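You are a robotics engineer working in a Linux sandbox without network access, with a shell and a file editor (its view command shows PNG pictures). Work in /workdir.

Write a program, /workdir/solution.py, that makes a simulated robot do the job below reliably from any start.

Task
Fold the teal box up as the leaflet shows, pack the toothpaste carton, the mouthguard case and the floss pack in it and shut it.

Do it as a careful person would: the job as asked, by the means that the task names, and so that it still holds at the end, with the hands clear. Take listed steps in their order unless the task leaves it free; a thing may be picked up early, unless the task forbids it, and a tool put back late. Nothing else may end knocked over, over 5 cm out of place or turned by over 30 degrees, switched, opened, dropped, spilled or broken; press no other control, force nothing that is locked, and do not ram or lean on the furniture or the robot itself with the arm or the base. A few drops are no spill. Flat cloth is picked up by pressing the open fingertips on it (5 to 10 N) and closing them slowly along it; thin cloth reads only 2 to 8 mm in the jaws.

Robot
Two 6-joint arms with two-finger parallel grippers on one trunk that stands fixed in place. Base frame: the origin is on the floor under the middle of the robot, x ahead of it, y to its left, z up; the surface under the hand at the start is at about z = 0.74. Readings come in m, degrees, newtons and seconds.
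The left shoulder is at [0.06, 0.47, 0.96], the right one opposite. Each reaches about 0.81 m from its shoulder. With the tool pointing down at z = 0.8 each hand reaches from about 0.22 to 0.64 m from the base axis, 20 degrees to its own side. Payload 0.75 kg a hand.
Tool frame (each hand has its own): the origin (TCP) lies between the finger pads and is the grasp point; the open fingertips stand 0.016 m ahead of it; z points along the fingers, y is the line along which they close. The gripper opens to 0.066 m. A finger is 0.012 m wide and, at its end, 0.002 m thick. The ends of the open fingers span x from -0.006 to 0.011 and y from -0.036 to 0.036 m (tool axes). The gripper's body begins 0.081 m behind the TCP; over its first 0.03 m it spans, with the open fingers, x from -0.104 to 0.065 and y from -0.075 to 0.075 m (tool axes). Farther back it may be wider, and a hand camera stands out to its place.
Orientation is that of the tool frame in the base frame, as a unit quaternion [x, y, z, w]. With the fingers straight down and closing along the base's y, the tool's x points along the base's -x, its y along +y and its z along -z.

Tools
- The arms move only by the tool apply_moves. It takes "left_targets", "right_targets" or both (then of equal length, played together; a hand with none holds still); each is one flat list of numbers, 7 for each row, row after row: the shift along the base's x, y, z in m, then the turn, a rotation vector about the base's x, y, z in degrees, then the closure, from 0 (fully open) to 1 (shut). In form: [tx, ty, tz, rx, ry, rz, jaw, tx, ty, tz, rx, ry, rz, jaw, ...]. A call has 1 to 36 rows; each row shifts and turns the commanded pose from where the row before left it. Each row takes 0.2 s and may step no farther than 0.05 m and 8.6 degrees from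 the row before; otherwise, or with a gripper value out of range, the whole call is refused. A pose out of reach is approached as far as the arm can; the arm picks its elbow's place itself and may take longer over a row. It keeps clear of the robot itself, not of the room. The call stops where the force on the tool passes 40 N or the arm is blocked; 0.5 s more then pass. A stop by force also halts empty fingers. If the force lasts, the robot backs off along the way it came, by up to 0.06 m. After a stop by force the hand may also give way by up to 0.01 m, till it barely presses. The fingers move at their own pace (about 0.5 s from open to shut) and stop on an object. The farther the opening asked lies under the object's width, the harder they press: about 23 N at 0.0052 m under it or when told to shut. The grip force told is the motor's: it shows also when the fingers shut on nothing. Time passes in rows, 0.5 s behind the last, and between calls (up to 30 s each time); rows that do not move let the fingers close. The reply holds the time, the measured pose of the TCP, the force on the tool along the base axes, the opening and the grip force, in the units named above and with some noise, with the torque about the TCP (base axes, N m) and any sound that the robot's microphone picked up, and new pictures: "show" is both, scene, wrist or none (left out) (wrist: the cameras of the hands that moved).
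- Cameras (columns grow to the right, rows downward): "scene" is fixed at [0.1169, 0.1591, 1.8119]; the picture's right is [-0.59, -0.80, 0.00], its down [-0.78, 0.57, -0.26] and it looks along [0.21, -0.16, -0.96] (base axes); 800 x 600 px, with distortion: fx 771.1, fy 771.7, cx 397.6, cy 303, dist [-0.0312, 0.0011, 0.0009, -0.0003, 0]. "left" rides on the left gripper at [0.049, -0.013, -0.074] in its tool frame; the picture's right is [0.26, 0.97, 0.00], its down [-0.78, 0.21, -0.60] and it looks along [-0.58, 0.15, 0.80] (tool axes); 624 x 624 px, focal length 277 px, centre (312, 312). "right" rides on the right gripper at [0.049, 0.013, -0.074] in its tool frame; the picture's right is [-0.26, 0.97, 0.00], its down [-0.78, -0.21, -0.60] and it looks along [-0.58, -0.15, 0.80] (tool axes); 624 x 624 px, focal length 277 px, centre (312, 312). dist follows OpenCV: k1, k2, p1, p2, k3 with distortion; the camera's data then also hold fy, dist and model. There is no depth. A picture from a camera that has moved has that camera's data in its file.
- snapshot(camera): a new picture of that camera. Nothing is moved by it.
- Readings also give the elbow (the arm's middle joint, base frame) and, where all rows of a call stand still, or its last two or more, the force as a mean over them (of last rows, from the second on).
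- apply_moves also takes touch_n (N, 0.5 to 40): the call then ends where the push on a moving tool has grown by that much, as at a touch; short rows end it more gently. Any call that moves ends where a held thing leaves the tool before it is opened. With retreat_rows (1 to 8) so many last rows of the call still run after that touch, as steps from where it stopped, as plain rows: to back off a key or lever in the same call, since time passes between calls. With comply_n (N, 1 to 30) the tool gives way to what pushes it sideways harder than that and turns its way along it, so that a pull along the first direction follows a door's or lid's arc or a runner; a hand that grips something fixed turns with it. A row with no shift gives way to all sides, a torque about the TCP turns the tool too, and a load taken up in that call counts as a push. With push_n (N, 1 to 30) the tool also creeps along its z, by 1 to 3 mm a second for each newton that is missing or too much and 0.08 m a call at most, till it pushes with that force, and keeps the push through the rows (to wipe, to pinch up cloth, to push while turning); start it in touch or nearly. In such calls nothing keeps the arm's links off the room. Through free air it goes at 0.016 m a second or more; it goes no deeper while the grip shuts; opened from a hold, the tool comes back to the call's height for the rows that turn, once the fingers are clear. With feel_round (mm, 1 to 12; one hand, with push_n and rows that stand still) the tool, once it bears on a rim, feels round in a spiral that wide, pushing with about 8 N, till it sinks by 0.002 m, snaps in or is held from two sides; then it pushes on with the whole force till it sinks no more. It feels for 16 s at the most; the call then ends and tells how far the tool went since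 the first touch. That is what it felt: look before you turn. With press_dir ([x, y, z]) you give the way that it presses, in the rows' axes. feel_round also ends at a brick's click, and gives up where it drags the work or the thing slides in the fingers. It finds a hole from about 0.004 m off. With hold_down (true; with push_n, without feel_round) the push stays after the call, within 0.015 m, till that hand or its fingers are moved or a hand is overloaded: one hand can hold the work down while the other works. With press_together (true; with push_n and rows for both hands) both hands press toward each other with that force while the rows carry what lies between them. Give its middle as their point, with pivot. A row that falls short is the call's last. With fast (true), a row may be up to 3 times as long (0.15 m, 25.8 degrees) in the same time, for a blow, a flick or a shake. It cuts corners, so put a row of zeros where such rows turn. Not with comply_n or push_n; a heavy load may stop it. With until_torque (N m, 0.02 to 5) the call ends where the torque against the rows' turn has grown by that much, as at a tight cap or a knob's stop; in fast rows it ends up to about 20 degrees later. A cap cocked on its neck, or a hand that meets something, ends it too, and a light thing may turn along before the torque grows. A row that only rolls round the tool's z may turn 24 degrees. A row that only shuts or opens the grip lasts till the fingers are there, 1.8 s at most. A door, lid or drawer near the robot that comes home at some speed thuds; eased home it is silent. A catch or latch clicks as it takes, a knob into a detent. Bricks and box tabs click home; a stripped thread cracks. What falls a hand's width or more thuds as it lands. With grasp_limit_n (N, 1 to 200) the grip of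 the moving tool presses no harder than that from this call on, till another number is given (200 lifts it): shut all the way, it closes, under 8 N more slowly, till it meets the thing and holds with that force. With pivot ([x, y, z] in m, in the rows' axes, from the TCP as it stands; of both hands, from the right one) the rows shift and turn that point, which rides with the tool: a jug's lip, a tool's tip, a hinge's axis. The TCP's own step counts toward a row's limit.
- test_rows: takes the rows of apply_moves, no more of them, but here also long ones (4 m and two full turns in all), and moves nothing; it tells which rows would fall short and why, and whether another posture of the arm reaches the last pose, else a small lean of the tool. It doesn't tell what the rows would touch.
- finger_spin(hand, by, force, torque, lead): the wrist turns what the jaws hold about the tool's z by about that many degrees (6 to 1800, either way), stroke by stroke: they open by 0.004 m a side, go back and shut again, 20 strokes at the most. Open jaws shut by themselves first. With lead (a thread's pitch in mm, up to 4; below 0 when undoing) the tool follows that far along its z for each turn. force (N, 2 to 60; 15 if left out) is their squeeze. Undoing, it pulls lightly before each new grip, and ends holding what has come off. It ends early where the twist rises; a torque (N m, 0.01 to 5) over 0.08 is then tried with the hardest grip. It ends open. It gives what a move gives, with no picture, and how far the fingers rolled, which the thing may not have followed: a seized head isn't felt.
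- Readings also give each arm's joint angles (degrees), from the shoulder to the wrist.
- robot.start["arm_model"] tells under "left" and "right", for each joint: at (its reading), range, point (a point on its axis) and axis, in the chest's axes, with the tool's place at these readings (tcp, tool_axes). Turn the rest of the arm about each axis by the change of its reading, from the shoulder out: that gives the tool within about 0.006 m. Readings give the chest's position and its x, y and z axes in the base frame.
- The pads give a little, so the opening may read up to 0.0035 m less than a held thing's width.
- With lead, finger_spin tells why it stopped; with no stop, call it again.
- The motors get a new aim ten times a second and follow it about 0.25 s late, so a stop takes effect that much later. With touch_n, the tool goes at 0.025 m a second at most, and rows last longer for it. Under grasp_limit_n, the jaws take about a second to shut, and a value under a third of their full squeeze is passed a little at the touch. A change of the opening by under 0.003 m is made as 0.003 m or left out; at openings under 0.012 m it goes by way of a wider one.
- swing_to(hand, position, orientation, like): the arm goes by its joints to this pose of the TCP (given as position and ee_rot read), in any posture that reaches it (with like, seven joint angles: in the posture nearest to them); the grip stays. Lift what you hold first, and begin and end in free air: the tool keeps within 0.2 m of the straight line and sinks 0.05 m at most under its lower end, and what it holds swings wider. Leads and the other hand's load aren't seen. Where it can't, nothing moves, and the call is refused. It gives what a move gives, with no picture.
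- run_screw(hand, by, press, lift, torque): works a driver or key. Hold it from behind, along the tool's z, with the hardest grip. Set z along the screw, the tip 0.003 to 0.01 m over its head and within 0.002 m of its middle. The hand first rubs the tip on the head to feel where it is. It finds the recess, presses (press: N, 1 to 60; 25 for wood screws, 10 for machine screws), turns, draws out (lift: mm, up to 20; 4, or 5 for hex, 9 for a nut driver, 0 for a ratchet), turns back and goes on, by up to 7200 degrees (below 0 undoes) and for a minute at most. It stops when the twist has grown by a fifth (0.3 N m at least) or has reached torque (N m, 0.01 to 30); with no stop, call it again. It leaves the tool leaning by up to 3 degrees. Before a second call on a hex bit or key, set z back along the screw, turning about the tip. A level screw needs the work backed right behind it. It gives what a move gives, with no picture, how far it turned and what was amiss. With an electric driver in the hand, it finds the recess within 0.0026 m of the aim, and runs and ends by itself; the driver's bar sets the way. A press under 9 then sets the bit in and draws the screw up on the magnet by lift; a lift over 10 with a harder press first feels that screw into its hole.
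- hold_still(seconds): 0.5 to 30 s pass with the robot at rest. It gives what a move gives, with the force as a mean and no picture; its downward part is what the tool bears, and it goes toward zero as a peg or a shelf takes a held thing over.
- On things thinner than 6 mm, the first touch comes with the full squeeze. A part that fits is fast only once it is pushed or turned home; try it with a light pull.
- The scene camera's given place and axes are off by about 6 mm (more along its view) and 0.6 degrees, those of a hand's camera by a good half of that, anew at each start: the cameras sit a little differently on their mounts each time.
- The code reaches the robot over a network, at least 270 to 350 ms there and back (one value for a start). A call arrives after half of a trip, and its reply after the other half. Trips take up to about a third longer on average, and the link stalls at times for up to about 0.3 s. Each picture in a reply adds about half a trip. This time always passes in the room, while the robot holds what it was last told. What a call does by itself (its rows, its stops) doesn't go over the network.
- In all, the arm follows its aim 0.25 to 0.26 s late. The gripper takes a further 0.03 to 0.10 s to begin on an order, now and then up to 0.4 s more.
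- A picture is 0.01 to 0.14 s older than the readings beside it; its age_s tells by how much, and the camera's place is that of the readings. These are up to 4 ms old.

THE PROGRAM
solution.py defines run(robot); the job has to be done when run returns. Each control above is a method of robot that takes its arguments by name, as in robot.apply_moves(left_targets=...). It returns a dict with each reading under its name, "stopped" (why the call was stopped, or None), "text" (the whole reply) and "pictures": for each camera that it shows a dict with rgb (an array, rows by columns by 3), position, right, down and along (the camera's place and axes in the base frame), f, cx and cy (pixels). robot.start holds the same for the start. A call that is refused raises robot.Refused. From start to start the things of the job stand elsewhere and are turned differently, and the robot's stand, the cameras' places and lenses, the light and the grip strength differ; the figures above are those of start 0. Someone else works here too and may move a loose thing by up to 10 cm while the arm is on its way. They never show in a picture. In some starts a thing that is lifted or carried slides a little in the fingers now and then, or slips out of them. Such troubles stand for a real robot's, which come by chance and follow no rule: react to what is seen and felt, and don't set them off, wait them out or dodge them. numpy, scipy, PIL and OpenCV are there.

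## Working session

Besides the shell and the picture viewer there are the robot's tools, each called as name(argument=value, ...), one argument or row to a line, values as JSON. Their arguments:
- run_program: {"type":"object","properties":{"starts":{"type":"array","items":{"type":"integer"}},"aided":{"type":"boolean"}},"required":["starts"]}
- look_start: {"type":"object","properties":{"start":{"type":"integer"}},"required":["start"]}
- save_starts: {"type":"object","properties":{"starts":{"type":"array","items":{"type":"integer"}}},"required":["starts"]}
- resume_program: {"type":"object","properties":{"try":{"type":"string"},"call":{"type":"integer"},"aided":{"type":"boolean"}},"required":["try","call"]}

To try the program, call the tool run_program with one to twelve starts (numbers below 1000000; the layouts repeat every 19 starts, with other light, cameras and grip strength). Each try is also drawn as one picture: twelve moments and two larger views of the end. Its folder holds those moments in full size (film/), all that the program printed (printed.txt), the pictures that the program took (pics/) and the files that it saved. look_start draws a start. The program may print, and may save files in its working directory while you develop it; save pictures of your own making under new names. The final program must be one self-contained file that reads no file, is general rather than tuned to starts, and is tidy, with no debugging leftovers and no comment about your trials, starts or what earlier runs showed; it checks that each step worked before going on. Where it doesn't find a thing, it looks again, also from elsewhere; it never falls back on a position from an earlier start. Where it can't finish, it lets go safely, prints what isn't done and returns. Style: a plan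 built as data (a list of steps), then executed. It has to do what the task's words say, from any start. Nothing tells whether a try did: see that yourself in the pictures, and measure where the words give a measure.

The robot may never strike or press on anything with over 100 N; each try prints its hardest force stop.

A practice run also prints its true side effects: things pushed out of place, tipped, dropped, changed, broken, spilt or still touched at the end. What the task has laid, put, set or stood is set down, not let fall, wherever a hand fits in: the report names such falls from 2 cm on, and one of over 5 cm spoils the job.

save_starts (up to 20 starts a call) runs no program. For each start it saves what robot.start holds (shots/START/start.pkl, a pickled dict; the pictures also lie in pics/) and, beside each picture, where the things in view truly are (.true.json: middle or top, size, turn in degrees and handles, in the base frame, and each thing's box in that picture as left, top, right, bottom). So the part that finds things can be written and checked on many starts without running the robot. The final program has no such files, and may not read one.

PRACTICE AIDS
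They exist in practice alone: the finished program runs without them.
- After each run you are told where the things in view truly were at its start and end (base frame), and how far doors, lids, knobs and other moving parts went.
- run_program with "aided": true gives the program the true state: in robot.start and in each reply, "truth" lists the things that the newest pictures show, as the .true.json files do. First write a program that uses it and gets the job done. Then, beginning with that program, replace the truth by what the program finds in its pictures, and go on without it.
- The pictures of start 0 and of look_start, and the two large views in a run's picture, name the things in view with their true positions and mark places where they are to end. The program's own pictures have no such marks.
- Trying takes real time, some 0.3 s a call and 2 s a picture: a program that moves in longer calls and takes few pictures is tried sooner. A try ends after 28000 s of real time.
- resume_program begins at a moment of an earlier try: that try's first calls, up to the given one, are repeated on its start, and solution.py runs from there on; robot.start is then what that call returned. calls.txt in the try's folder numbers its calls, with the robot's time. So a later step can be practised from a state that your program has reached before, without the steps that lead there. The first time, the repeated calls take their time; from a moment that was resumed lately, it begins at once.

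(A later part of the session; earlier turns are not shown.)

```bash
cd /workdir; ls; ls src dev runs | head -100; wc -l src/*.py dev/*.py
```

```text
dev
pics
runs
shots
solution.py
src
start0
v
dev:
an.py
arm.py
base0.py
build.py
c.py
cal1.py
cal2.py
cal3.py
cal4.py
cal_004_start17.pkl
dry.py
fing.py
fing2.py
fit0.py
harness.py
kin.py
lib0.py
m.sh
model.py
mont.py
n.sh
p1.py
p2.py
p3.py
p4.py
p5.py
p6.py
p7.py
p8.py
p9.py
pic.py
rect0.py
stiff.py
t1.py
t2.py
t3.py
t4.py
t5.py
tk.py
top.py

runs:
002_start14
003_start1
004_start17
004_start21
005_start1
006_start17
007_start17
008_start17
009_start17
010_start17
011_start17
012_start17
013_start17
014_start17
015_start17
016_start17
017_start0
017_start3
017_start5
018_start3
019_start3
020_start0
020_start1
020_start12
021_start0
021_start9
022_start0
022_start1
022_start12
023_start0
023_start1
023_start12
024_start1
024_start12
025_start0
025_start1
025_start12
026_start0
026_start12
027_start0
027_start17
028_start0
028_start1
028_start4
029_start1
029_start4
030_start1
030_start4
031_start0
031_start1
031_start17

src:
a_head.py
b_box.py
c_track.py
d_rig.py
   127 src/a_head.py
    92 src/b_box.py
   291 src/c_track.py
   202 src/d_rig.py
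   194 src/e_steps.py
    10 src/f_plan.py
     6 dev/an.py
   114 dev/arm.py
    59 dev/base0.py
    10 dev/build.py
    12 dev/c.py
    19 dev/cal1.py
    32 dev/cal2.py
    27 dev/cal3.py
    23 dev/cal4.py
    62 dev/dry.py
    19 dev/fing.py
    55 dev/fing2.py
    66 dev/fit0.py
    66 dev/harness.py
    24 dev/kin.py
   322 dev/lib0.py
    59 dev/model.py
    15 dev/mont.py
    23 dev/p1.py
    20 dev/p2.py
    27 dev/p3.py
    16 dev/p4.py
    18 dev/p5.py
    21 dev/p6.py
    23 dev/p7.py
    37 dev/p8.py
    40 dev/p9.py
    16 dev/pic.py
    27 dev/rect0.py
    25 dev/stiff.py
    20 dev/t1.py
    13 dev/t2.py
    21 dev/t3.py
    25 dev/t4.py
    21 dev/t5.py
    17 dev/tk.py
    16 dev/top.py
  2332 total
```

```bash
cd /workdir; cat src/a_head.py src/b_box.py
```

```text
"""Fold the teal mailer box, pack the three things in it and shut it.

The box is tracked as a chain of hinged panels in the pictures of all three cameras. The same
filter learns how far each hand truly is from where its motors say it is.

Box axes (mm): X points away from the robot, Y toward the lid, Z up from the table.
"""
import re
from dataclasses import dataclass, field

import cv2
import numpy as np
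from scipy.ndimage import map_coordinates
from scipy.spatial.transform import Rotation

TABLE = 0.74
HANDS = ("left", "right")
EX, EY, EZ = np.eye(3)


class Trouble(Exception):
    """A step did not work out."""


# ---------------------------------------------------------------- geometry

def unit(v):
    v = np.asarray(v, float)
    return v / np.maximum(np.linalg.norm(v, axis=-1, keepdims=True), 1e-12)


def sin(degrees):
    return np.sin(np.radians(degrees))


def cos(degrees):
    return np.cos(np.radians(degrees))


def wrap(degrees):
    return (degrees + 180) % 360 - 180


def turn(vector):
    """Rotation matrix of a rotation vector in degrees."""
    return Rotation.from_rotvec(np.asarray(vector, float), degrees=True).as_matrix()


def turn_between(start, end):
    return Rotation.from_matrix(end @ start.T).as_rotvec(degrees=True)


def axes(z, y):
    """Tool orientation with the fingers along z, closing along y."""
    z = unit(z)
    y = unit(np.asarray(y, float) - z * (z @ y))
    return np.column_stack([np.cross(y, z), y, z])


def placed(rotation, position):
    frame = np.eye(4)
    frame[:3, :3], frame[:3, 3] = rotation, position
    return frame


def apply(frame, points):
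    return np.asarray(points, float) @ frame[:3, :3].T + frame[:3, 3]


def nudged(frame, change):
    """The frame shifted by change[:3] (m) and turned about its origin by change[3:] (degrees)."""
    return placed(turn(change[3:]) @ frame[:3, :3], frame[:3, 3] + change[:3])


# ---------------------------------------------------------------- the arms

SHOULDER = {"left": np.array([0.06, 0.47, 0.96]), "right": np.array([0.06, -0.47, 0.96])}
JOINT_SIGN = {"left": np.array([-1, 1, 1, -1, 1, -1]), "right": np.ones(6)}
UPPER_ARM, FOREARM, WRIST_TO_TCP = np.array([0.05955, 0, 0.3]), 0.3, 0.2
JOINT_LOW = np.array([-172, -60, 35, -170, -100, -170])
JOINT_HIGH = np.array([172, 68, 174, 170, 120, 170])
FINGERTIP = np.array([0.0039, 0, 0.016])
OPEN = 66.0
MOUNT = {"left": placed(turn([-31.16, -23.97, 72.43]), [0.0488, -0.0127, -0.0743]),
         "right": placed(turn([-25.67, -33.36, 100.80]), [0.0488, 0.0127, -0.0743])}


def forward(hand, q):
    """The tool's frame, and each joint's axis and a point on it."""
    base = turn(EZ * q[0])
    upper = base @ turn(EY * q[1])
    fore = upper @ turn(EY * q[2])
    rolled = fore @ turn(EZ * q[3])
    tool = rolled @ turn(EY * q[4]) @ turn(EZ * q[5])
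    elbow = SHOULDER[hand] + upper @ UPPER_ARM
    wrist = elbow + fore[:, 2] * FOREARM
    joint_axes = np.array([EZ, base[:, 1], base[:, 1], fore[:, 2], rolled[:, 1], tool[:, 2]])
    points = np.array([SHOULDER[hand], SHOULDER[hand], elbow, wrist, wrist, wrist])
    return placed(tool, wrist + tool[:, 2] * WRIST_TO_TCP), joint_axes, points


def inverse(hand, tool, near):
    """The joint angles for a tool frame that lie nearest to the given ones."""
    reach = tool[:3, 3] - tool[:3, 2] * WRIST_TO_TCP - SHOULDER[hand]
    length, crank = np.linalg.norm(UPPER_ARM), np.arctan2(UPPER_ARM[0], UPPER_ARM[2])
    bend = np.arccos(np.clip((reach @ reach - length ** 2 - FOREARM ** 2) / (2 * length * FOREARM), -1, 1))
    lift = (np.arctan2(np.hypot(*reach[:2]), reach[2])
            - np.arctan2(FOREARM * np.sin(bend), length + FOREARM * np.cos(bend)))
    arm = np.degrees([np.arctan2(reach[1], reach[0]), lift - crank, bend + crank])
    rest = (turn(EZ * arm[0]) @ turn(EY * (arm[1] + arm[2]))).T @ tool[:3, :3]
    options = []
    for s in (1, -1):
        wrist = np.degrees([np.arctan2(s * rest[1, 2], s * rest[0, 2]),
                            s * np.arccos(np.clip(rest[2, 2], -1, 1)),
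                            np.arctan2(s * rest[2, 1], -s * rest[2, 0])])
        options.append(np.r_[arm, near[3:] + wrap(wrist - near[3:])])
    return min(options, key=lambda q: np.abs(q - near).sum())


def gravity_torques(hand, q):
    tool, joint_axes, points = forward(hand, q)
    shoulder, elbow, wrist = points[[0, 2, 3]]
    masses = [(0.8, 0.3 * shoulder + 0.7 * elbow, 1), (0.75, (elbow + wrist) / 2, 2),
              (0.85, wrist + tool[:3, :3] @ [-0.015, 0, 0.09], 5)]
    return sum(9.81 * mass * np.cross(centre - points, joint_axes)[:, 2] * (np.arange(6) <= last)
               for mass, centre, last in masses)


# ---------------------------------------------------------------- the box

def mirrored(outline, sx=-1, sy=1):
    points = [(sx * x, sy * y) for x, y in outline]
    return points if sx * sy > 0 else points[::-1]


def symmetric(right_half):
    return right_half + mirrored(right_half)


HALF_CARD = 1.5
SIDE = [(86.5, -73.3), (139.5, -73.3), (139.5, 73.3), (86.5, 73.3)]
EAR = [(88.6, 73.3), (137.6, 73.3), (137.6, 112.4), (127.8, 132.4), (89.6, 132.4)]
WING = [(82.2, 134.7), (89.8, 137.1), (99.6, 142.5), (108.9, 153), (118.3, 167.4), (127.4, 185.2),
        (127.4, 249.2), (82.2, 266.1)]

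# name: parent, a point on the crease, the crease's axis, the outline in the flat blank (anticlockwise)
PANELS = {
    "floor": (None, (0, 0), (0, 0), symmetric([(86.5, -76.5), (86.5, 76.5)])),
    "near side": ("floor", (-86.5, 0), (0, 1), mirrored(SIDE)),
    "far side": ("floor", (86.5, 0), (0, -1), SIDE),
    "near front ear": ("near side", (0, -73.3), (-1, 0), mirrored(EAR, -1, -1)),
    "far front ear": ("far side", (0, -73.3), (-1, 0), mirrored(EAR, 1, -1)),
    "near back ear": ("near side", (0, 73.3), (1, 0), mirrored(EAR)),
    "far back ear": ("far side", (0, 73.3), (1, 0), EAR),
    "front wall": ("floor", (0, -76.5), (-1, 0), symmetric([(86.5, -129.6), (86.5, -76.5)])),
    "wall top": ("front wall", (0, -129.6), (-1, 0), symmetric([(83.5, -136.4), (83.5, -129.6)])),
    "inner wall": ("wall top", (0, -136.4), (-1, 0), symmetric([(81, -186.7), (83.5, -136.4)])),
    "back wall": ("floor", (0, 76.5), (1, 0), symmetric([(86.5, 76.5), (86.5, 129.6)])),
    "lid": ("back wall", (0, 129.6), (1, 0), symmetric([(82.2, 129.6), (82.2, 273.1)])),
    "near wing": ("lid", (-82.2, 0), (0, 1), mirrored(WING)),
    "far wing": ("lid", (82.2, 0), (0, -1), WING),
    "flap": ("lid", (0, 273.1), (1, 0), symmetric([(77, 273.1), (65.3, 318.6)])),
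}
NAMES = list(PANELS)
PARENT = [NAMES.index(PANELS[name][0] or name) for name in NAMES]
CREASE_POINT = np.array([(*PANELS[name][1], 0) for name in NAMES]) / 1000
CREASE_AXIS = np.array([(*PANELS[name][2], 0) for name in NAMES], float)


def panel_frames(pose, angles):
    """Each panel's frame for a pose (x, y, yaw) and the crease angles in the order of NAMES[1:]."""
    frames = [placed(turn(EZ * pose[2]), [pose[0], pose[1], TABLE + HALF_CARD / 1000])]
    for i, rotation in enumerate(turn(CREASE_AXIS[1:] * np.asarray(angles)[:, None]), 1):
        frames.append(frames[PARENT[i]] @ placed(rotation, CREASE_POINT[i] - rotation @ CREASE_POINT[i]))
    return np.array(frames)


def survey_panels():
    """The panels as bounding planes, as points along their rims, and which creases carry them."""
    planes, cut, rims = [], [], []
    carried = np.eye(len(NAMES), dtype=bool)
    for i, name in enumerate(NAMES):
        carried[i] |= carried[PARENT[i]]
        creases = [k for k in range(1, len(NAMES)) if i in (k, PARENT[k])]
        corners = np.array([(x, y, 0) for x, y in PANELS[name][3]]) / 1000
        bounds = [(*EZ, HALF_CARD / 1000, False), (*-EZ, HALF_CARD / 1000, False)]
        for a, b in zip(corners, np.roll(corners, -1, 0)):
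            along = unit(b - a)
            out = np.cross(along, EZ)
            folded = any(np.abs(np.cross([a, b] - CREASE_POINT[k], CREASE_AXIS[k])).max() < 1e-4 for k in creases)
            bounds.append((*out, out @ a, not folded))
            count = int(max(1, np.linalg.norm(b - a) // 0.004))
            for point in a + np.outer((np.arange(count) + 0.5) / count, b - a):
                on_tab = point[1] < -0.186 and 0.028 < abs(point[0]) < 0.066
                rims += [(i, *(point + side * EZ * HALF_CARD / 1000), *along) for side in (1, -1) if not on_tab]
        bounds = np.array(bounds + bounds[:1] * (10 - len(bounds)))
        planes.append(bounds[:, :4])
        cut.append(bounds[:, 4] > 0)
    rims = np.array(rims)
    return np.array(planes), np.array(cut), rims[:, 0].astype(int), rims[:, 1:4], rims[:, 4:], carried


PLANES, CUT_EDGE, RIM_PANEL, RIM_POINT, RIM_ALONG, CARRIED_BY = survey_panels()


def cast_rays(frames, eye, targets):
    """Where rays from the eye first meet the card (1 is at the target), and whether it is teal there."""
    normals = np.einsum("pij,pkj->kpi", frames[:, :3, :3], PLANES[..., :3])
    gaps = PLANES[..., 3].T + np.einsum("kpi,pi->kp", normals, frames[:, :3, 3] - eye)
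    rates = (normals @ (targets - eye).T).astype(np.float32)
    rates[rates == 0] = 1e-9
    crossings = gaps[..., None].astype(np.float32) / rates
    entries = np.where(rates < 0, crossings, 0)
    entry, leave = entries.max(0), np.where(rates > 0, crossings, np.inf).min(0)
    entry[entry >= leave] = np.inf
    panel, ray = entry.argmin(0), np.arange(len(targets))
    face = entries[:, panel, ray].argmax(0)
    return entry[panel, ray], np.isfinite(entry[panel, ray]) & ~CUT_EDGE[panel, face]
```

```bash
cd /workdir; cat src/c_track.py
```

```text
# ---------------------------------------------------------------- seeing

class Picture:
    def __init__(self, camera, data):
        self.camera, self.data, self.rgb = camera, data, data["rgb"]
        self.focal = np.array([data["f"], data.get("fy", data["f"])])
        self.centre = np.array([data["cx"], data["cy"]]) - 0.5
        given = np.column_stack([data["right"], data["down"], data["along"]])
        self.frame = placed(Rotation.from_matrix(given).as_matrix(), data["position"])
        smooth = cv2.GaussianBlur(self.rgb.astype(np.float32), (0, 0), 0.7)
        r, g, b = np.moveaxis(smooth, 2, 0)
        self.brightness = smooth.max(2)
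        self.chroma = (g + b) / 2 - r
        strength = (np.minimum(g, b) - r) / (g + r + 20)
        self.teal = (np.clip((strength - 0.08) / 0.1, 0, 1) * (b < 1.3 * g) * (g < 1.5 * b)).astype(np.float32)
        dark = ((self.brightness < 62) & (self.teal < 0.5)).astype(np.uint8)
        dark = cv2.dilate(cv2.morphologyEx(dark, cv2.MORPH_OPEN, np.ones((7, 7))), np.ones((7, 7)))
        self.clear = 1 - dark.astype(np.float32)

    def project(self, frame, points):
        local = (points - frame[:3, 3]) @ frame[:3, :3]
        x, y = np.moveaxis(local[..., :2] / np.maximum(local[..., 2:], 1e-3), -1, 0)
        k1, k2, p1, p2, k3 = self.data.get("dist", np.zeros(5))
        r = np.minimum(x * x + y * y, 2)
        gain = 1 + r * (k1 + r * (k2 + r * k3))
        bent = [x * gain + 2 * p1 * x * y + p2 * (r + 2 * x * x), y * gain + p1 * (r + 2 * y * y) + 2 * p2 * x * y]
        return np.stack(bent, -1) * self.focal + self.centre


def sample(image, pixels, order=1):
    return map_coordinates(image, np.moveaxis(pixels[..., ::-1], -1, 0), order=order)


def profiles(pixels, normals, span):
    """Offsets up to span, and the pixels along each normal in half steps, 3 px farther both ways."""
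    steps = np.arange(-span - 3, span + 3.01, 0.5)
    return steps[6:-6], pixels[:, None] + normals[:, None] * steps[:, None]


def best_offsets(offsets, strength):
    """Where each row of edge strengths peaks, to a fraction of a pixel, and how high."""
    row = np.arange(len(strength))
    peak = np.argmax(strength * np.exp(-0.5 * (offsets / offsets[-1]) ** 2), 1)
    before, at, after = (strength[row, np.clip(peak + k, 0, len(offsets) - 1)] for k in (-1, 0, 1))
    return offsets[peak] + 0.5 * np.clip((before - after) / (2 * (before - 2 * at + after) - 1e-6), -0.5, 0.5), at


def fit_mount(picture, width):
    """The hand camera's frame in the tool, found from the outline of the fingers."""
    points, along = [], []
    for s in (1, -1):
        for back in np.arange(2, 30, 1.5):
            points += [[8.72 + 0.207 * back, s * (width / 2 + 2.5 + 0.414 * back), 16 - back],
                       [-0.96 - 0.35 * back, s * (width / 2 + 0.094 * back), 16 - back]]
            along += [[0.207 * s, 0.414, -s], [0.35 * s, -0.094, s]]
        for x in np.linspace(0.5, 7.3, 10):
            points.append([x, s * width / 2, 16])
            along.append([s, 0, 0])
    points, along = np.array(points) / 1000, np.array(along)
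    prior, change = np.repeat([0.003, 0.3], 3), np.zeros(6)

    def seen(at, change):
        return picture.project(nudged(MOUNT[picture.camera], change), at)

    for span in (24, 16, 10, 5, 3):
        pixels = seen(points, change)
        normals = unit(seen(points + along * 1e-4, change) - pixels)[:, ::-1] * [1, -1]
        offsets, line = profiles(pixels, normals, span)
        grey = sample(picture.brightness, line)
        found, strength = best_offsets(offsets, np.where(grey[:, :-12] < 70, grey[:, 8:-4] - grey[:, 4:-8], 0))
        edges = pixels + normals * found[:, None]
        for _ in range(4):
            miss = np.sum((seen(points, change) - edges) * normals, 1)
            slope = np.column_stack([np.sum((seen(points, change + step) - edges) * normals, 1) - miss
                                     for step in np.diag(prior) / 100]) * 100
            weight = (strength > 15) / (1 + (5 * miss / span) ** 2)
            change -= prior * np.linalg.solve(slope.T @ (slope * weight[:, None]) + np.eye(6),
                                              slope.T @ (weight * miss) + change / prior)
    return nudged(MOUNT[picture.camera], change), np.mean((strength > 15) & (np.abs(miss) < 0.7))


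POSE, ANGLES, SCENE = slice(0, 3), slice(3, 17), slice(35, 41)
JOINTS = {"left": slice(17, 23), "right": slice(26, 32)}
SHIFT = {"left": slice(23, 26), "right": slice(32, 35)}
JOINT_DOUBT = np.array([1.0, 1.5, 1.5, 2.0, 2.0, 2.0])


class Tracker:
    """A Kalman filter over the box's pose and creases and the errors of both arms and the scene camera."""

    def __init__(self):
        arm = [*JOINT_DOUBT, 0.003, 0.003, 0.003]
        self.x = np.zeros(41)
        self.cov = np.diag(np.r_[0.02, 0.02, 5, np.full(14, 0.5), arm, arm, np.repeat([0.006, 0.6], 3)] ** 2)
        self.joints, self.mount = {}, dict(MOUNT)
        self.random = np.random.default_rng(0)

    def angle(self, name):
        return self.x[2 + NAMES.index(name)]

    def doubt(self, name):
        i = 2 + NAMES.index(name)
        return np.sqrt(self.cov[i, i])

    def expect(self, name, angle, doubt):
        i = 2 + NAMES.index(name)
        self.cov[i], self.cov[:, i] = 0, 0
        self.x[i], self.cov[i, i] = angle, doubt ** 2

    def may_have_slid(self, millimetres):
        self.cov[POSE, POSE] += np.diag([millimetres / 1000, millimetres / 1000, millimetres / 3]) ** 2

    def arm_moved(self, hand, joints):
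        travel = np.abs(joints - self.joints.get(hand, joints))
        self.cov[JOINTS[hand], JOINTS[hand]] += np.diag(0.005 * travel)
        self.cov[SHIFT[hand], SHIFT[hand]] += np.eye(3) * 1e-8 * travel.sum()
        self.joints[hand] = joints

    def frames(self, x=None):
        x = self.x if x is None else x
        return panel_frames(x[POSE], x[ANGLES])

    def tool(self, hand, joints=None, x=None):
        """The tool's true frame at these joint readings."""
        x = self.x if x is None else x
        tool = forward(hand, (self.joints[hand] if joints is None else joints) + x[JOINTS[hand]])[0]
        return placed(tool[:3, :3], tool[:3, 3] + x[SHIFT[hand]])

    def camera(self, picture, x=None):
        x = self.x if x is None else x
        if picture.camera == "scene":
            return nudged(picture.frame, x[SCENE])
        return self.tool(picture.camera, x=x) @ self.mount[picture.camera]

    def hidden(self, picture, eye, points):
        """Which points the robot's own arms or base plate hide."""
        rays = points - eye
        hidden = (picture.camera == "scene") & (eye[0] + rays[:, 0] * (0.84 - eye[2]) / rays[:, 2] < 0.185)
        for hand in set(HANDS) - {picture.camera}:
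            links = forward(hand, self.joints[hand] + self.x[JOINTS[hand]])[2][[0, 2, 3]]
            balls = [(c, 0.055) for a, b in zip(links, links[1:]) for c in np.linspace(a, b, 8)]
            balls += [(apply(self.tool(hand), c), radius) for c, radius in (
                ((0, 0, -0.14), 0.06), ((-0.095, 0, -0.115), 0.05), ((0.045, 0, -0.09), 0.04),
                ((0, 0.045, -0.09), 0.045), ((0, -0.045, -0.09), 0.045), ((0, 0, -0.035), 0.03))]
            for centre, radius in balls:
                nearest = np.clip(rays @ (centre - eye) / np.sum(rays * rays, 1), 0, 1)
                hidden |= np.linalg.norm(eye + rays * nearest[:, None] - centre, axis=1) < radius
        return hidden

    def edges(self, picture, x, probe=1.5, ignore=()):
        """The rim points at which teal should end: panel, point, pixel, outward normal and m per pixel."""
        frames, camera = self.frames(x), self.camera(picture, x)
        eye = camera[:3, 3]
        points = np.einsum("nij,nj->ni", frames[RIM_PANEL, :3, :3], RIM_POINT) + frames[RIM_PANEL, :3, 3]
        along = np.einsum("nij,nj->ni", frames[RIM_PANEL, :3, :3], RIM_ALONG)
        pixels, depth = picture.project(camera, points), (points - eye) @ camera[:3, 2]
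        keep = np.flatnonzero((depth > 0.02) & (sample(picture.clear, pixels) > 0.5) & ~np.isin(RIM_PANEL, ignore))
        keep = keep[~self.hidden(picture, eye, points[keep])]
        keep = keep[cast_rays(frames, eye, points[keep])[0] > 1 - 0.0005 / depth[keep]]
        points, pixels, along = points[keep], pixels[keep], along[keep]
        tangents = picture.project(camera, points + along * 1e-4) - pixels
        normals = unit(tangents)[:, ::-1] * [1, -1]
        across = unit(np.cross(along, points - eye))
        rate = np.sum((picture.project(camera, points + across * 1e-4) - pixels) * normals, 1) / 1e-4
        across /= np.where(np.abs(rate) < 1, 1, rate)[:, None]
        ahead, behind = (cast_rays(frames, eye, points + s * probe * across)[1] for s in (1, -1))
        out = np.where(behind, 1, -1)[:, None]
        lit = np.cross(along, frames[RIM_PANEL[keep], :3, 2])[:, 2] > 0.3
        use = (ahead != behind) & (lit | ~cast_rays(frames, eye, points + 2.5 * probe * out * across)[1])
        return RIM_PANEL[keep][use], points[use], pixels[use], (normals * out)[use], (across * out)[use]

    def slopes(self, picture, x, panels, points, across):
        """How many pixels each edge point moves outward for a change of each state."""
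        frames, pull = self.frames(x), across / np.sum(across * across, 1, keepdims=True)

        def about(axis, pivot):
            return np.radians(np.sum(pull * np.cross(axis, points - pivot), 1))

        slopes = np.zeros((len(points), 41))
        slopes[:, POSE] = np.column_stack([pull[:, :2], about(EZ, frames[0, :3, 3])])
        for i in range(1, len(NAMES)):
            slopes[:, 2 + i] = CARRIED_BY[panels, i] * about(frames[i, :3, :3] @ CREASE_AXIS[i],
                                                            apply(frames[i], CREASE_POINT[i]))
        hand = picture.camera
        if hand == "scene":
            eye = self.camera(picture, x)[:3, 3]
            slopes[:, SCENE] = -np.column_stack([pull, *(about(axis, eye) for axis in np.eye(3))])
        else:
            _, joint_axes, pivots = forward(hand, self.joints[hand] + x[JOINTS[hand]])
            slopes[:, JOINTS[hand]] = -np.column_stack(list(map(about, joint_axes, pivots + x[SHIFT[hand]])))
            slopes[:, SHIFT[hand]] = -pull
        return slopes

    @staticmethod
    def find_edges(picture, pixels, normals, span):
        """How far outward of each pixel the teal ends, and whether it does so within span."""
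        offsets, line = profiles(pixels, normals, span)
        chroma, teal, clear = (sample(image, line) for image in (picture.chroma, picture.teal, picture.clear))
        faded = (teal[:, 9:-3] < 0.5) | (np.minimum(chroma[:, 7:-5], chroma[:, 9:-3]) < 0.55 * chroma[:, 2:-10])
        ends = (teal[:, 2:-10] > 0.7) & faded & (clear[:, 8:-4] > 0.9)
        found, strength = best_offsets(offsets, (chroma[:, 4:-8] - chroma[:, 8:-4]) * ends)
        return found, strength > 6

    def align_roughly(self, picture, x, ignore):
        """A random search within the present doubt for the state that covers the teal best."""
        root = np.linalg.cholesky(self.cov + 1e-12 * np.eye(41))
        mean, spread = np.linalg.solve(root, x - self.x), np.eye(41) * 1.3
        for blur in (10, 6, 3):
            x = self.x + root @ mean
            panels, points, pixels, normals, across = (a[::2] for a in self.edges(picture, x, 4, ignore))
            if len(panels) < 10:
                break
            slopes = self.slopes(picture, x, panels, points, across) @ root
            basis = np.linalg.svd(slopes, full_matrices=False)[2][:8]
            cover = cv2.GaussianBlur((picture.teal - 0.5) * picture.clear, (0, 0), blur / 2)
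            step, doubt = np.zeros(len(basis)), basis @ spread @ basis.T
            for _ in range(4):
                trials = np.vstack([step, self.random.multivariate_normal(step, doubt, 400)])
                moved = pixels + (trials @ (slopes @ basis.T).T)[..., None] * normals
                score = (sample(cover, moved - blur * normals, 0) - sample(cover, moved + blur * normals, 0)).sum(1)
                best = trials[np.argsort(np.sum((mean + trials @ basis) ** 2, 1) - 2 * score)[:30]]
                step, doubt = best.mean(0), np.cov(best.T) + 0.15 * doubt
            mean, spread = mean + step @ basis, spread * 0.3
        return self.x + root @ mean

    def align(self, picture, x, spans, ignore=()):
        """Fit the edges; returns the state and its covariance."""
        cov = self.cov
        for span in spans:
            panels, points, pixels, normals, across = self.edges(picture, x, ignore=ignore)
            found, ok = self.find_edges(picture, pixels, normals, span)
            slopes = self.slopes(picture, x, panels, points, across)
            wanted = found + slopes @ (x - self.x)
            for _ in range(4):
                miss = wanted - slopes @ (x - self.x)
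                weight = ok / (1 + (4 * miss / span) ** 2) / (1.5 + span / 4) ** 2
                cov = np.linalg.solve(np.eye(41) + self.cov @ slopes.T @ (slopes * weight[:, None]), self.cov)
                x = self.x + cov @ slopes.T @ (weight * wanted)
        return x, (cov + cov.T) / 2

    def agreement(self, picture, x, span=2):
        """For each panel, how many of its edge points were found and how many were expected."""
        panels, _, pixels, normals, _ = self.edges(picture, x)
        ok = self.find_edges(picture, pixels, normals, span)[1]
        return np.bincount(panels, ok, len(NAMES)), np.bincount(panels, minlength=len(NAMES))

    def scan(self, picture, name, angles):
        """How well the picture agrees with each of these angles of a crease."""
        x, scores = self.x.copy(), []
        for x[2 + NAMES.index(name)] in angles:
            found, expected = self.agreement(picture, x)
            scores.append(np.sum(found - 0.5 * expected))
        return np.array(scores)

    def search(self, picture, turns):
        """Look for the box all over the table, turned by any of these angles from its last known yaw."""
        camera, cell = self.camera(picture), 0.004
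        eye, pose = camera[:3, 3], self.x[POSE].copy()
        grid = np.stack(np.meshgrid(np.arange(-0.3, 1.1, cell), np.arange(-0.9, 0.9, cell)), -1)
        ground = np.concatenate([grid, np.full_like(grid[..., :1], TABLE)], -1)
        view = sample((picture.teal - 0.5) * picture.clear, picture.project(camera, ground))
        view[self.hidden(picture, eye, ground.reshape(-1, 3)).reshape(view.shape)] = 0
        shape = np.zeros((181, 181), np.uint8)
        for frame, name in zip(self.frames(), NAMES):
            rays = apply(frame, [(x / 1000, y / 1000, 0) for x, y in PANELS[name][3]]) - eye
            shadow = eye[:2] + rays[:, :2] * (TABLE - eye[2]) / rays[:, 2:]
            cv2.fillConvexPoly(shape, np.int32(np.round((shadow - pose[:2]) / cell + 90)), 1)
        pattern = 2 * shape.astype(np.float32) - cv2.dilate(shape, np.ones((11, 11)))
        matches = []
        for angle in turns:
            turned = cv2.warpAffine(pattern, cv2.getRotationMatrix2D((90, 90), -float(angle), 1), (181, 181))
            _, score, _, (column, row) = cv2.minMaxLoc(cv2.matchTemplate(view, turned, cv2.TM_CCORR))
            matches.append((score, *grid[row + 90, column + 90], wrap(pose[2] + angle)))
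        self.x[POSE] = max(matches)[1:]
        self.cov[POSE], self.cov[:, POSE] = 0, 0
        self.may_have_slid(10)

    def update(self, picture):
        """Take a picture in. Returns the share of the expected edges that it shows; a poor fit is dropped.

        Panels whose angle is in much doubt are left out."""
        unsure = [i for i in range(1, len(NAMES)) if self.doubt(NAMES[i]) > 8]
        ignore = CARRIED_BY[:, unsure].any(1)
        x = self.align_roughly(picture, self.x, np.flatnonzero(ignore))
        x, cov = self.align(picture, x, (10, 6, 4, 3, 2), np.flatnonzero(ignore))
        found, expected = (counts[~ignore].sum() for counts in self.agreement(picture, x))
        share = found / max(expected, 40)
        if share >= 0.6:
            self.x, self.cov = x, cov
        return share
```

```bash
cd /workdir; cat src/d_rig.py
```

```text
# ---------------------------------------------------------------- moving

DEAD_BAND = np.array([0.15, 1.05, 0.37, 0.12, 0.2, 0.1])
SAG = np.array([0, 0.18, 0.03, 0.3, 0.15, 0])
STIFFNESS = np.array([2.8, 2.85, 5.3, 2.2, 4.0, 1.0])
DOWN = axes(-EZ, EY)


@dataclass
class Way:
    """A place for the middle of the fingertips, the tool's axes, the opening (mm) and the push (N) there."""
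    position: np.ndarray
    rotation: np.ndarray
    opening: float = None
    push: np.ndarray = field(default_factory=lambda: np.zeros(3))


class Spot:
    """Axes that lie on the table, in which ways are given in mm."""

    def __init__(self, x, y, yaw):
        self.pose = np.array([x, y, yaw])
        self.frame = placed(turn(EZ * yaw), [x, y, TABLE])

    def __call__(self, point, rotation, opening=None, push=(0, 0, 0)):
        yaw = self.frame[:3, :3]
        return Way(apply(self.frame, np.divide(point, 1000)), yaw @ rotation, opening, yaw @ push)

    def local(self, position):
        return (position - self.frame[:3, 3]) @ self.frame[:3, :3] * 1000


def closure(opening):
    return float(np.clip(1 - opening / OPEN, 0, 1))


def row_between(start, end):
    """The shift and turn from one frame to another, and how many rows they take."""
    row = np.r_[end[:3, 3] - start[:3, 3], turn_between(start[:3, :3], end[:3, :3])]
    return row, max(1, np.linalg.norm(row[:3]) / 0.0495, np.linalg.norm(row[3:]) / 8.5)


class Arm:
    """Turns ways into rows, making up for the joints' friction, sag and reading errors."""

    def __init__(self, hand, tracker, reading):
        self.hand, self.tracker, self.slack = hand, tracker, np.zeros(6)
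        self.read(reading)
        self.settle()
        self.opening = self.width

    def read(self, reading):
        joints = np.array(reading[self.hand + "_joint angles"])[[0, 1, 3, 4, 5, 6]] * JOINT_SIGN[self.hand]
        tool, joint_axes, points = forward(self.hand, joints)
        slopes = np.cross(joint_axes, tool[:3, 3] - points)
        miss = reading[self.hand + "_position"] - tool[:3, 3]
        self.joints = joints + np.degrees(slopes @ np.linalg.solve(slopes.T @ slopes + 0.01 * np.eye(3), miss))
        self.tracker.arm_moved(self.hand, self.joints)
        self.width = reading[self.hand + "_grip_width"] * 1000
        self.squeeze = reading[self.hand + "_finger_force"]
        self.force = np.array(reading[self.hand + "_contact_force"])

    def command_for(self, joints, push):
        tool, joint_axes, points = forward(self.hand, joints)
        wind_up = np.cross(joint_axes, apply(tool, FINGERTIP) - points) @ push / STIFFNESS
        return forward(self.hand, joints + wind_up + self.slack - SAG * gravity_torques(self.hand, joints))[0]

    def settle(self):
        """Take the arm's present place as the one that its command stands for."""
        self.goal, self.push = self.joints, np.zeros(3)
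        self.command = self.command_for(self.goal, self.push)

    def way_at(self, joints):
        tool = self.tracker.tool(self.hand, joints)
        return Way(apply(tool, FINGERTIP), tool[:3, :3])

    def here(self):
        return self.way_at(self.joints)

    def joints_for(self, way, near):
        error, shift = self.tracker.x[JOINTS[self.hand]], self.tracker.x[SHIFT[self.hand]]
        tool = placed(way.rotation, way.position - way.rotation @ FINGERTIP - shift)
        return inverse(self.hand, tool, near + error) - error

    def plan(self, ways, step, degrees):
        """The commanded frames and openings, one for each row, that lead through the ways."""
        frames, openings, start = [self.command], [self.opening], self.way_at(self.goal)
        for way in ways:
            push, opening = self.push, self.opening
            widening = 0 if way.opening is None else way.opening - opening
            shift, swing = way.position - start.position, turn_between(start.rotation, way.rotation)
            count = int(np.ceil(max(1, np.linalg.norm(shift) * 1000 / step, np.linalg.norm(swing) / degrees,
                                    abs(widening) / step, np.linalg.norm(way.push - push) / 7) - 1e-6))
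            for part in np.arange(1, count + 1) / count:
                between = Way(start.position + shift * part, turn(swing * part) @ start.rotation)
                joints = self.joints_for(between, self.goal)
                self.slack = np.clip(self.slack + 10 * (joints - self.goal), -DEAD_BAND, DEAD_BAND)
                self.goal, self.push, self.opening = joints, push + (way.push - push) * part, opening + widening * part
                command = self.command_for(joints, self.push)
                repeats = int(np.ceil(row_between(frames[-1], command)[1]))
                frames += [command] * repeats
                openings += [self.opening] * repeats
            start = way
        # The fingers follow their orders a row sooner than the arm does.
        return list(zip(frames[1:] + frames[-1:] * int(openings[-1] != openings[-2]), openings))

    def rows(self, plan):
        rows = []
        for command, opening in plan:
            row, lengths = row_between(self.command, command)
            self.command = nudged(self.command, row / lengths)
            rows += [*map(float, row / lengths), closure(opening)]
        return rows


class Rig:
    """The robot with its cameras."""

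    PARKED = {"left": (0.27, 0.55, 1.03), "right": (0.27, -0.5, 1.03)}

    def __init__(self, robot):
        self.robot, self.tracker = robot, Tracker()
        self.arms = {hand: Arm(hand, self.tracker, robot.start) for hand in HANDS}
        self.reply, self.seen = robot.start, None

    def call(self, control, **arguments):
        self.reply = getattr(self.robot, control)(**arguments)
        if "left_position" in self.reply:
            for arm in self.arms.values():
                arm.read(self.reply)
        return self.reply

    def move(self, step=40, degrees=7.5, pressing=False, options=None, **ways):
        """Lead one or both hands through their ways. Raises Trouble if they are stopped."""
        arms = [self.arms[hand] for hand in ways]
        plans = [arm.plan(ways[arm.hand], step, degrees) for arm in arms]
        count, done = max(map(len, plans)), 0
        while done < count:
            part = range(done, min(count, done + 36))
            targets = {arm.hand + "_targets": arm.rows([plan[min(i, len(plan) - 1)] for i in part])
                       for arm, plan in zip(arms, plans)}
            stopped = self.call("apply_moves", **targets, **(options or {}))["stopped"]
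            done += len(part)
            if stopped:
                for arm in arms:
                    arm.command = forward(arm.hand, arm.joints)[0]
                if "left the tool" not in stopped:
                    for arm in arms:
                        arm.goal, arm.push = arm.joints, np.zeros(3)
                    raise Trouble(stopped)
                row = re.search(r"row (\d+)", stopped)
                done = part[int(row[1]) - 1] if row else part[-1]
            elif "out of reach" in self.reply["text"]:
                for arm in arms:
                    arm.settle()
                raise Trouble("a place is out of reach")
        if not pressing:
            for arm in arms:
                arm.settle()

    def follow(self, steps, **manner):
        """Like move, for a list of steps that each give a way for every moving hand."""
        self.move(**{hand: [step[hand] for step in steps] for hand in steps[0]}, **manner)

    def grip(self, hand, opening, limit=200):
        """Move the fingers alone."""
        self.arms[hand].opening = opening
        self.call("apply_moves", **{hand + "_targets": [0] * 6 + [closure(opening)]}, grasp_limit_n=limit)

    def wait(self, seconds):
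        self.call("hold_still", seconds=seconds)

    def picture(self, camera):
        return Picture(camera, self.call("snapshot", camera=camera)["pictures"][camera])

    def look(self, camera):
        self.seen = self.picture(camera)
        return self.tracker.update(self.seen)

    def box(self):
        return Spot(*self.tracker.x[POSE])

    def travel(self, **ways):
        """Go to a way over the top of everything on the table."""
        routes = {}
        for hand, way in ways.items():
            here = self.arms[hand].here()
            height = max(TABLE + 0.12, here.position[2], way.position[2])
            routes[hand] = [Way(np.r_[here.position[:2], max(here.position[2], TABLE + 0.12)], here.rotation),
                            Way(np.r_[way.position[:2], max(way.position[2], TABLE + 0.12)], way.rotation, way.opening),
                            way]
        self.move(**routes)

    def park(self, *hands):
        """Clear the scene camera's view."""
        ways = {hand: Way(np.array(self.PARKED[hand]), axes(-EZ, EX if hand == "left" else -EX)) for hand in hands}
        away = {hand: way for hand, way in ways.items()
                if np.linalg.norm(self.arms[hand].here().position - way.position) > 0.03}
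        if away:
            self.travel(**away)
```

```bash
cd /workdir; cat src/e_steps.py src/f_plan.py
```

```text
# ---------------------------------------------------------------- the steps

def lean(x, y):
    """The fingers' direction when the hand leans by these angles toward X and toward Y."""
    return unit([-sin(x) / cos(x), -sin(y) / cos(y), -1])


def find_box(rig, turns=range(-45, 46, 3)):
    """Take a clear look at the box from above, searching the table if it isn't where it was."""
    rig.park(*HANDS)
    if rig.look("scene") < 0.7:
        rig.tracker.search(rig.seen, turns)
        if rig.tracker.update(rig.seen) < 0.6:
            raise Trouble("the box is not in sight")


def get_ready(rig):
    for hand in HANDS:
        picture = Picture(hand, rig.robot.start["pictures"][hand])
        rig.tracker.mount[hand] = fit_mount(picture, rig.arms[hand].width)[0]
    rig.park(*HANDS)
    rig.tracker.x[POSE] = 0.35, 0.15, 0
    rig.tracker.search(rig.picture("scene"), range(-180, 180, 3))
    find_box(rig)


def pressing_tool(hand, angle):
    """Shut fingers that point down, with the hand leaning toward its own side."""
    return axes(lean(0, angle), EX) if hand == "left" else axes(lean(0, -angle), -EX)


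def slide_box(rig, goal, left, right):
    """Press a fingertip of each hand on these points of the card and draw the box to its place."""
    spots = {"left": (left, pressing_tool("left", 10)), "right": (right, pressing_tool("right", 30))}
    for _ in range(4):
        miss = goal - rig.box().pose
        if np.hypot(*miss[:2]) < 0.012 and abs(miss[2]) < 4:
            return
        start, hands = rig.box(), HANDS
        if np.linalg.norm(start((*right, 0), DOWN).position[:2] - SHOULDER["right"][:2]) > 0.66:
            hands, miss = ("left",), np.array([min(miss[0], 0), 0.6 * miss[1], 0])

        def ways(part, height, press=0):
            spot = Spot(*(start.pose + part * miss))
            return {hand: spot((*spots[hand][0], height), spots[hand][1], 0, -press * EZ) for hand in hands}

        rig.travel(**ways(0, 50))
        rig.follow([ways(0, 12)], step=15)
        rig.follow([ways(0, 4), ways(0, 4, 8)], step=4, pressing=True)
        rig.follow([ways(part, 4, 8) for part in np.linspace(0, 1, int(2 + np.abs(miss * [100, 100, 0.5]).max()))]
                   + [ways(1, 4), ways(1, 30)], step=15)
        rig.tracker.x[POSE] += miss
        rig.tracker.may_have_slid(15)
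        find_box(rig)
    raise Trouble("the box does not slide to its place")


@dataclass
class Flap:
    """A panel that lies flat, and how to take it: at a point of its crease, from which it reaches outward."""
    name: str
    hand: str
    point: tuple
    outward: tuple
    width: float
    closing: int


def rest_after(angle):
    """The angle to which a crease springs back."""
    return max(0, 0.63 * (angle - 10))


class Folder:
    """A hand astride a crease: its inner fingertip pins the card down, its outer one works the panel."""

    def __init__(self, rig, flap):
        self.rig, self.flap, self.arm = rig, flap, rig.arms[flap.hand]
        self.outward, self.point = np.array([*flap.outward, 0.0]), np.array([*flap.point, 0.0])
        self.wide, self.rest = min(OPEN, flap.width + 13), rig.tracker.angle(flap.name)

    def way(self, behind, tilt, gap, press=0, up=0, opening=None):
        """The inner fingertip so far behind the crease, and the outer one a gap from it, raised by the tilt."""
        across = cos(tilt) * self.outward + sin(tilt) * EZ
        tool = axes(sin(tilt) * self.outward - cos(tilt) * EZ, self.flap.closing * across)
        heel = self.point - (behind + 2.5) * self.outward + (max(3, -gap * sin(tilt)) + up) * EZ
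        return self.rig.box()(heel + (2.5 + gap / 2) * across, tool, opening or gap, -press * EZ)

    def go(self, *ways, **manner):
        self.rig.move(**{self.flap.hand: ways}, pressing=True, **manner)

    def anchor(self, behind):
        """Correct the box's place by the inner fingertip, which is known to be so far behind the crease."""
        box, here = self.rig.box(), self.arm.here()
        heel = here.position - self.flap.closing * here.rotation[:, 1] * (self.arm.width / 2 + 2.5) / 1000
        miss = (box.local(heel) - self.point) @ self.outward + behind + 2.5
        self.rig.tracker.x[:2] += (box.frame[:3, :3] @ self.outward)[:2] * miss / 1000

    def sight(self):
        """Come down over the panel and look at it on the way."""
        hand = self.flap.hand
        self.rig.travel(**{hand: self.way(8, -5, self.wide, up=105)})
        self.rig.look(hand)
        self.rig.move(**{hand: [self.way(8, -5, self.wide, up=25 + self.flap.width * sin(self.rest))]}, step=20)
        if self.rig.look(hand) < 0.6:
            raise Trouble(f"the {self.flap.name} is not in sight")

    def let_go(self, behind, tilt):
        """Open up, see where the card has slid to, and stand astride the panel again."""
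        gap = min(OPEN, self.arm.width + 3)
        self.rig.grip(self.flap.hand, gap)
        self.go(self.way(behind, tilt, gap, up=6), self.way(behind, tilt, max(gap, 45), up=6), step=12)
        self.rig.tracker.expect(self.flap.name, self.rest, 12)
        self.rig.tracker.may_have_slid(12)
        self.rig.look("scene")
        self.go(self.way(4, tilt, OPEN, up=6), self.way(4, 0, OPEN, up=6), step=12)
        note(self.rig, f"rest {self.rest:.0f}")

    def stroke(self, top):
        """Pinch the panel by its edge and tip it up for as long as the pinch holds."""
        start, wide, length = self.rest, self.wide, self.flap.width * cos(self.rest)
        behind, low, level = wide - length, -np.degrees(5.5 / wide), -np.degrees(2.1 / wide)
        self.go(self.way(behind - 5, low, OPEN, up=5), self.way(behind - 5, low, wide, up=3), self.way(behind - 5, low, wide),
                self.way(behind - 5, low, wide, 4), self.way(behind + 4, low, wide, 4), step=6)
        self.anchor(behind)
        self.go(self.way(behind + 2, level, wide, 4), self.way(behind + 2, level, wide, 20))
        self.rig.grip(self.flap.hand, length - 10, 12 if start < 2 else 8)
        gap = self.arm.width + 1.5
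        behind = gap - length
        self.anchor(behind)
        line = f"w {self.arm.width:.1f}"
        for tilt in (t for t in (2, 8, 11, 14, 17, 24, 33, 42) if t <= top):
            self.go(self.way(behind + 5 + tilt / 8, tilt, gap, 20 - tilt / 12, opening=length - 10), degrees=1.5 if tilt < 20 else 3)
            line += f" {tilt}:{self.arm.width:.0f}/{self.arm.squeeze:.0f}"
            if self.arm.squeeze < 2.5:
                break
            self.rest = max(self.rest, rest_after(start + 1.2 * tilt + 2 - 0.7 * (gap - self.arm.width - 3)))
        note(self.rig, line)
        self.let_go(behind + 5 + tilt / 8 + (self.arm.width - gap) / 2, tilt)

    def sweep(self, behind, path):
        """Pin the card and lead the outer finger along a path of tilts and gaps."""
        self.go(self.way(behind, 0, OPEN, up=4), self.way(behind, 0, OPEN), self.way(behind, 0, OPEN, 17), step=12)
        line = ""
        for tilt, gap in path:
            self.go(self.way(behind, tilt, gap, 17, opening=self.arm.opening), degrees=5)
            if gap != self.arm.opening:
                self.rig.grip(self.flap.hand, gap, 14)
            line += f" {tilt},{gap}:{self.arm.width:.0f}/{self.arm.squeeze:.0f}/{truth_of(self.rig.reply['truth'] or [])[1].get(self.flap.name, -1):.0f}"
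        self.rig.wait(1)
        note(self.rig, line)
        gap = self.arm.width + 3
        self.rig.grip(self.flap.hand, gap)
        self.go(self.way(behind, tilt, gap, 10), self.way(behind, tilt / 2, 40, 10), self.way(behind, 0, OPEN, 6),
                self.way(behind, 0, OPEN, up=5), step=8)
        self.rig.tracker.expect(self.flap.name, 75, 15)
        self.rig.tracker.may_have_slid(15)


def measure(rig, name, low=0, high=120):
    """The angle of a crease as the scene camera sees it."""
    find_box(rig)
    angles = np.arange(low, high + 1, 2.0)
    scores = rig.tracker.scan(rig.seen, name, angles)
    angle = np.median(angles[scores > scores.max() - 3])
    rig.tracker.expect(name, angle, 3)
    note(rig, f"measured {name} {angle}")
    return angle


def fold_up(rig, flap, goal, behind):
    """Raise a flat panel and bend it so far over that it rests at the goal."""
    folder = Folder(rig, flap)
    for _ in range(4):
        folder.sight()
        if folder.rest < 55:
            for _ in range(8):
                if folder.rest < 29:
                    folder.stroke(42)
            folder.sweep(8, [(0, 44), (0, 26), (0, 7), (46, 7)])
            rig.look("scene")
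        folder.sweep(behind, [(38, OPEN), (40, 50), (40, 35), (40, 20), (40, 5)])
        folder.rest = measure(rig, flap.name)
        if folder.rest >= goal:
            return
        if folder.rest < 55:
            folder.rest = 10
            rig.tracker.expect(flap.name, 15, 12)
    raise Trouble(f"the {flap.name} does not stand up")


FAR_SIDE = Flap("far side", "left", (86.5, 35), (1, 0), 53, 1)
NEAR_SIDE = Flap("near side", "left", (-86.5, 35), (-1, 0), 53, -1)


PLAN = [
    (get_ready,),
    (slide_box, (0.345, 0.13, 0), (0, 160), (0, -155)),
    (fold_up, FAR_SIDE, 80, 28),
    (slide_box, (0.395, 0.13, 7), (0, 160), (0, -155)),
    (fold_up, NEAR_SIDE, 80, 28),
    (slide_box, (0.33, 0.05, 0), (0, 160), (0, -155)),
]
```

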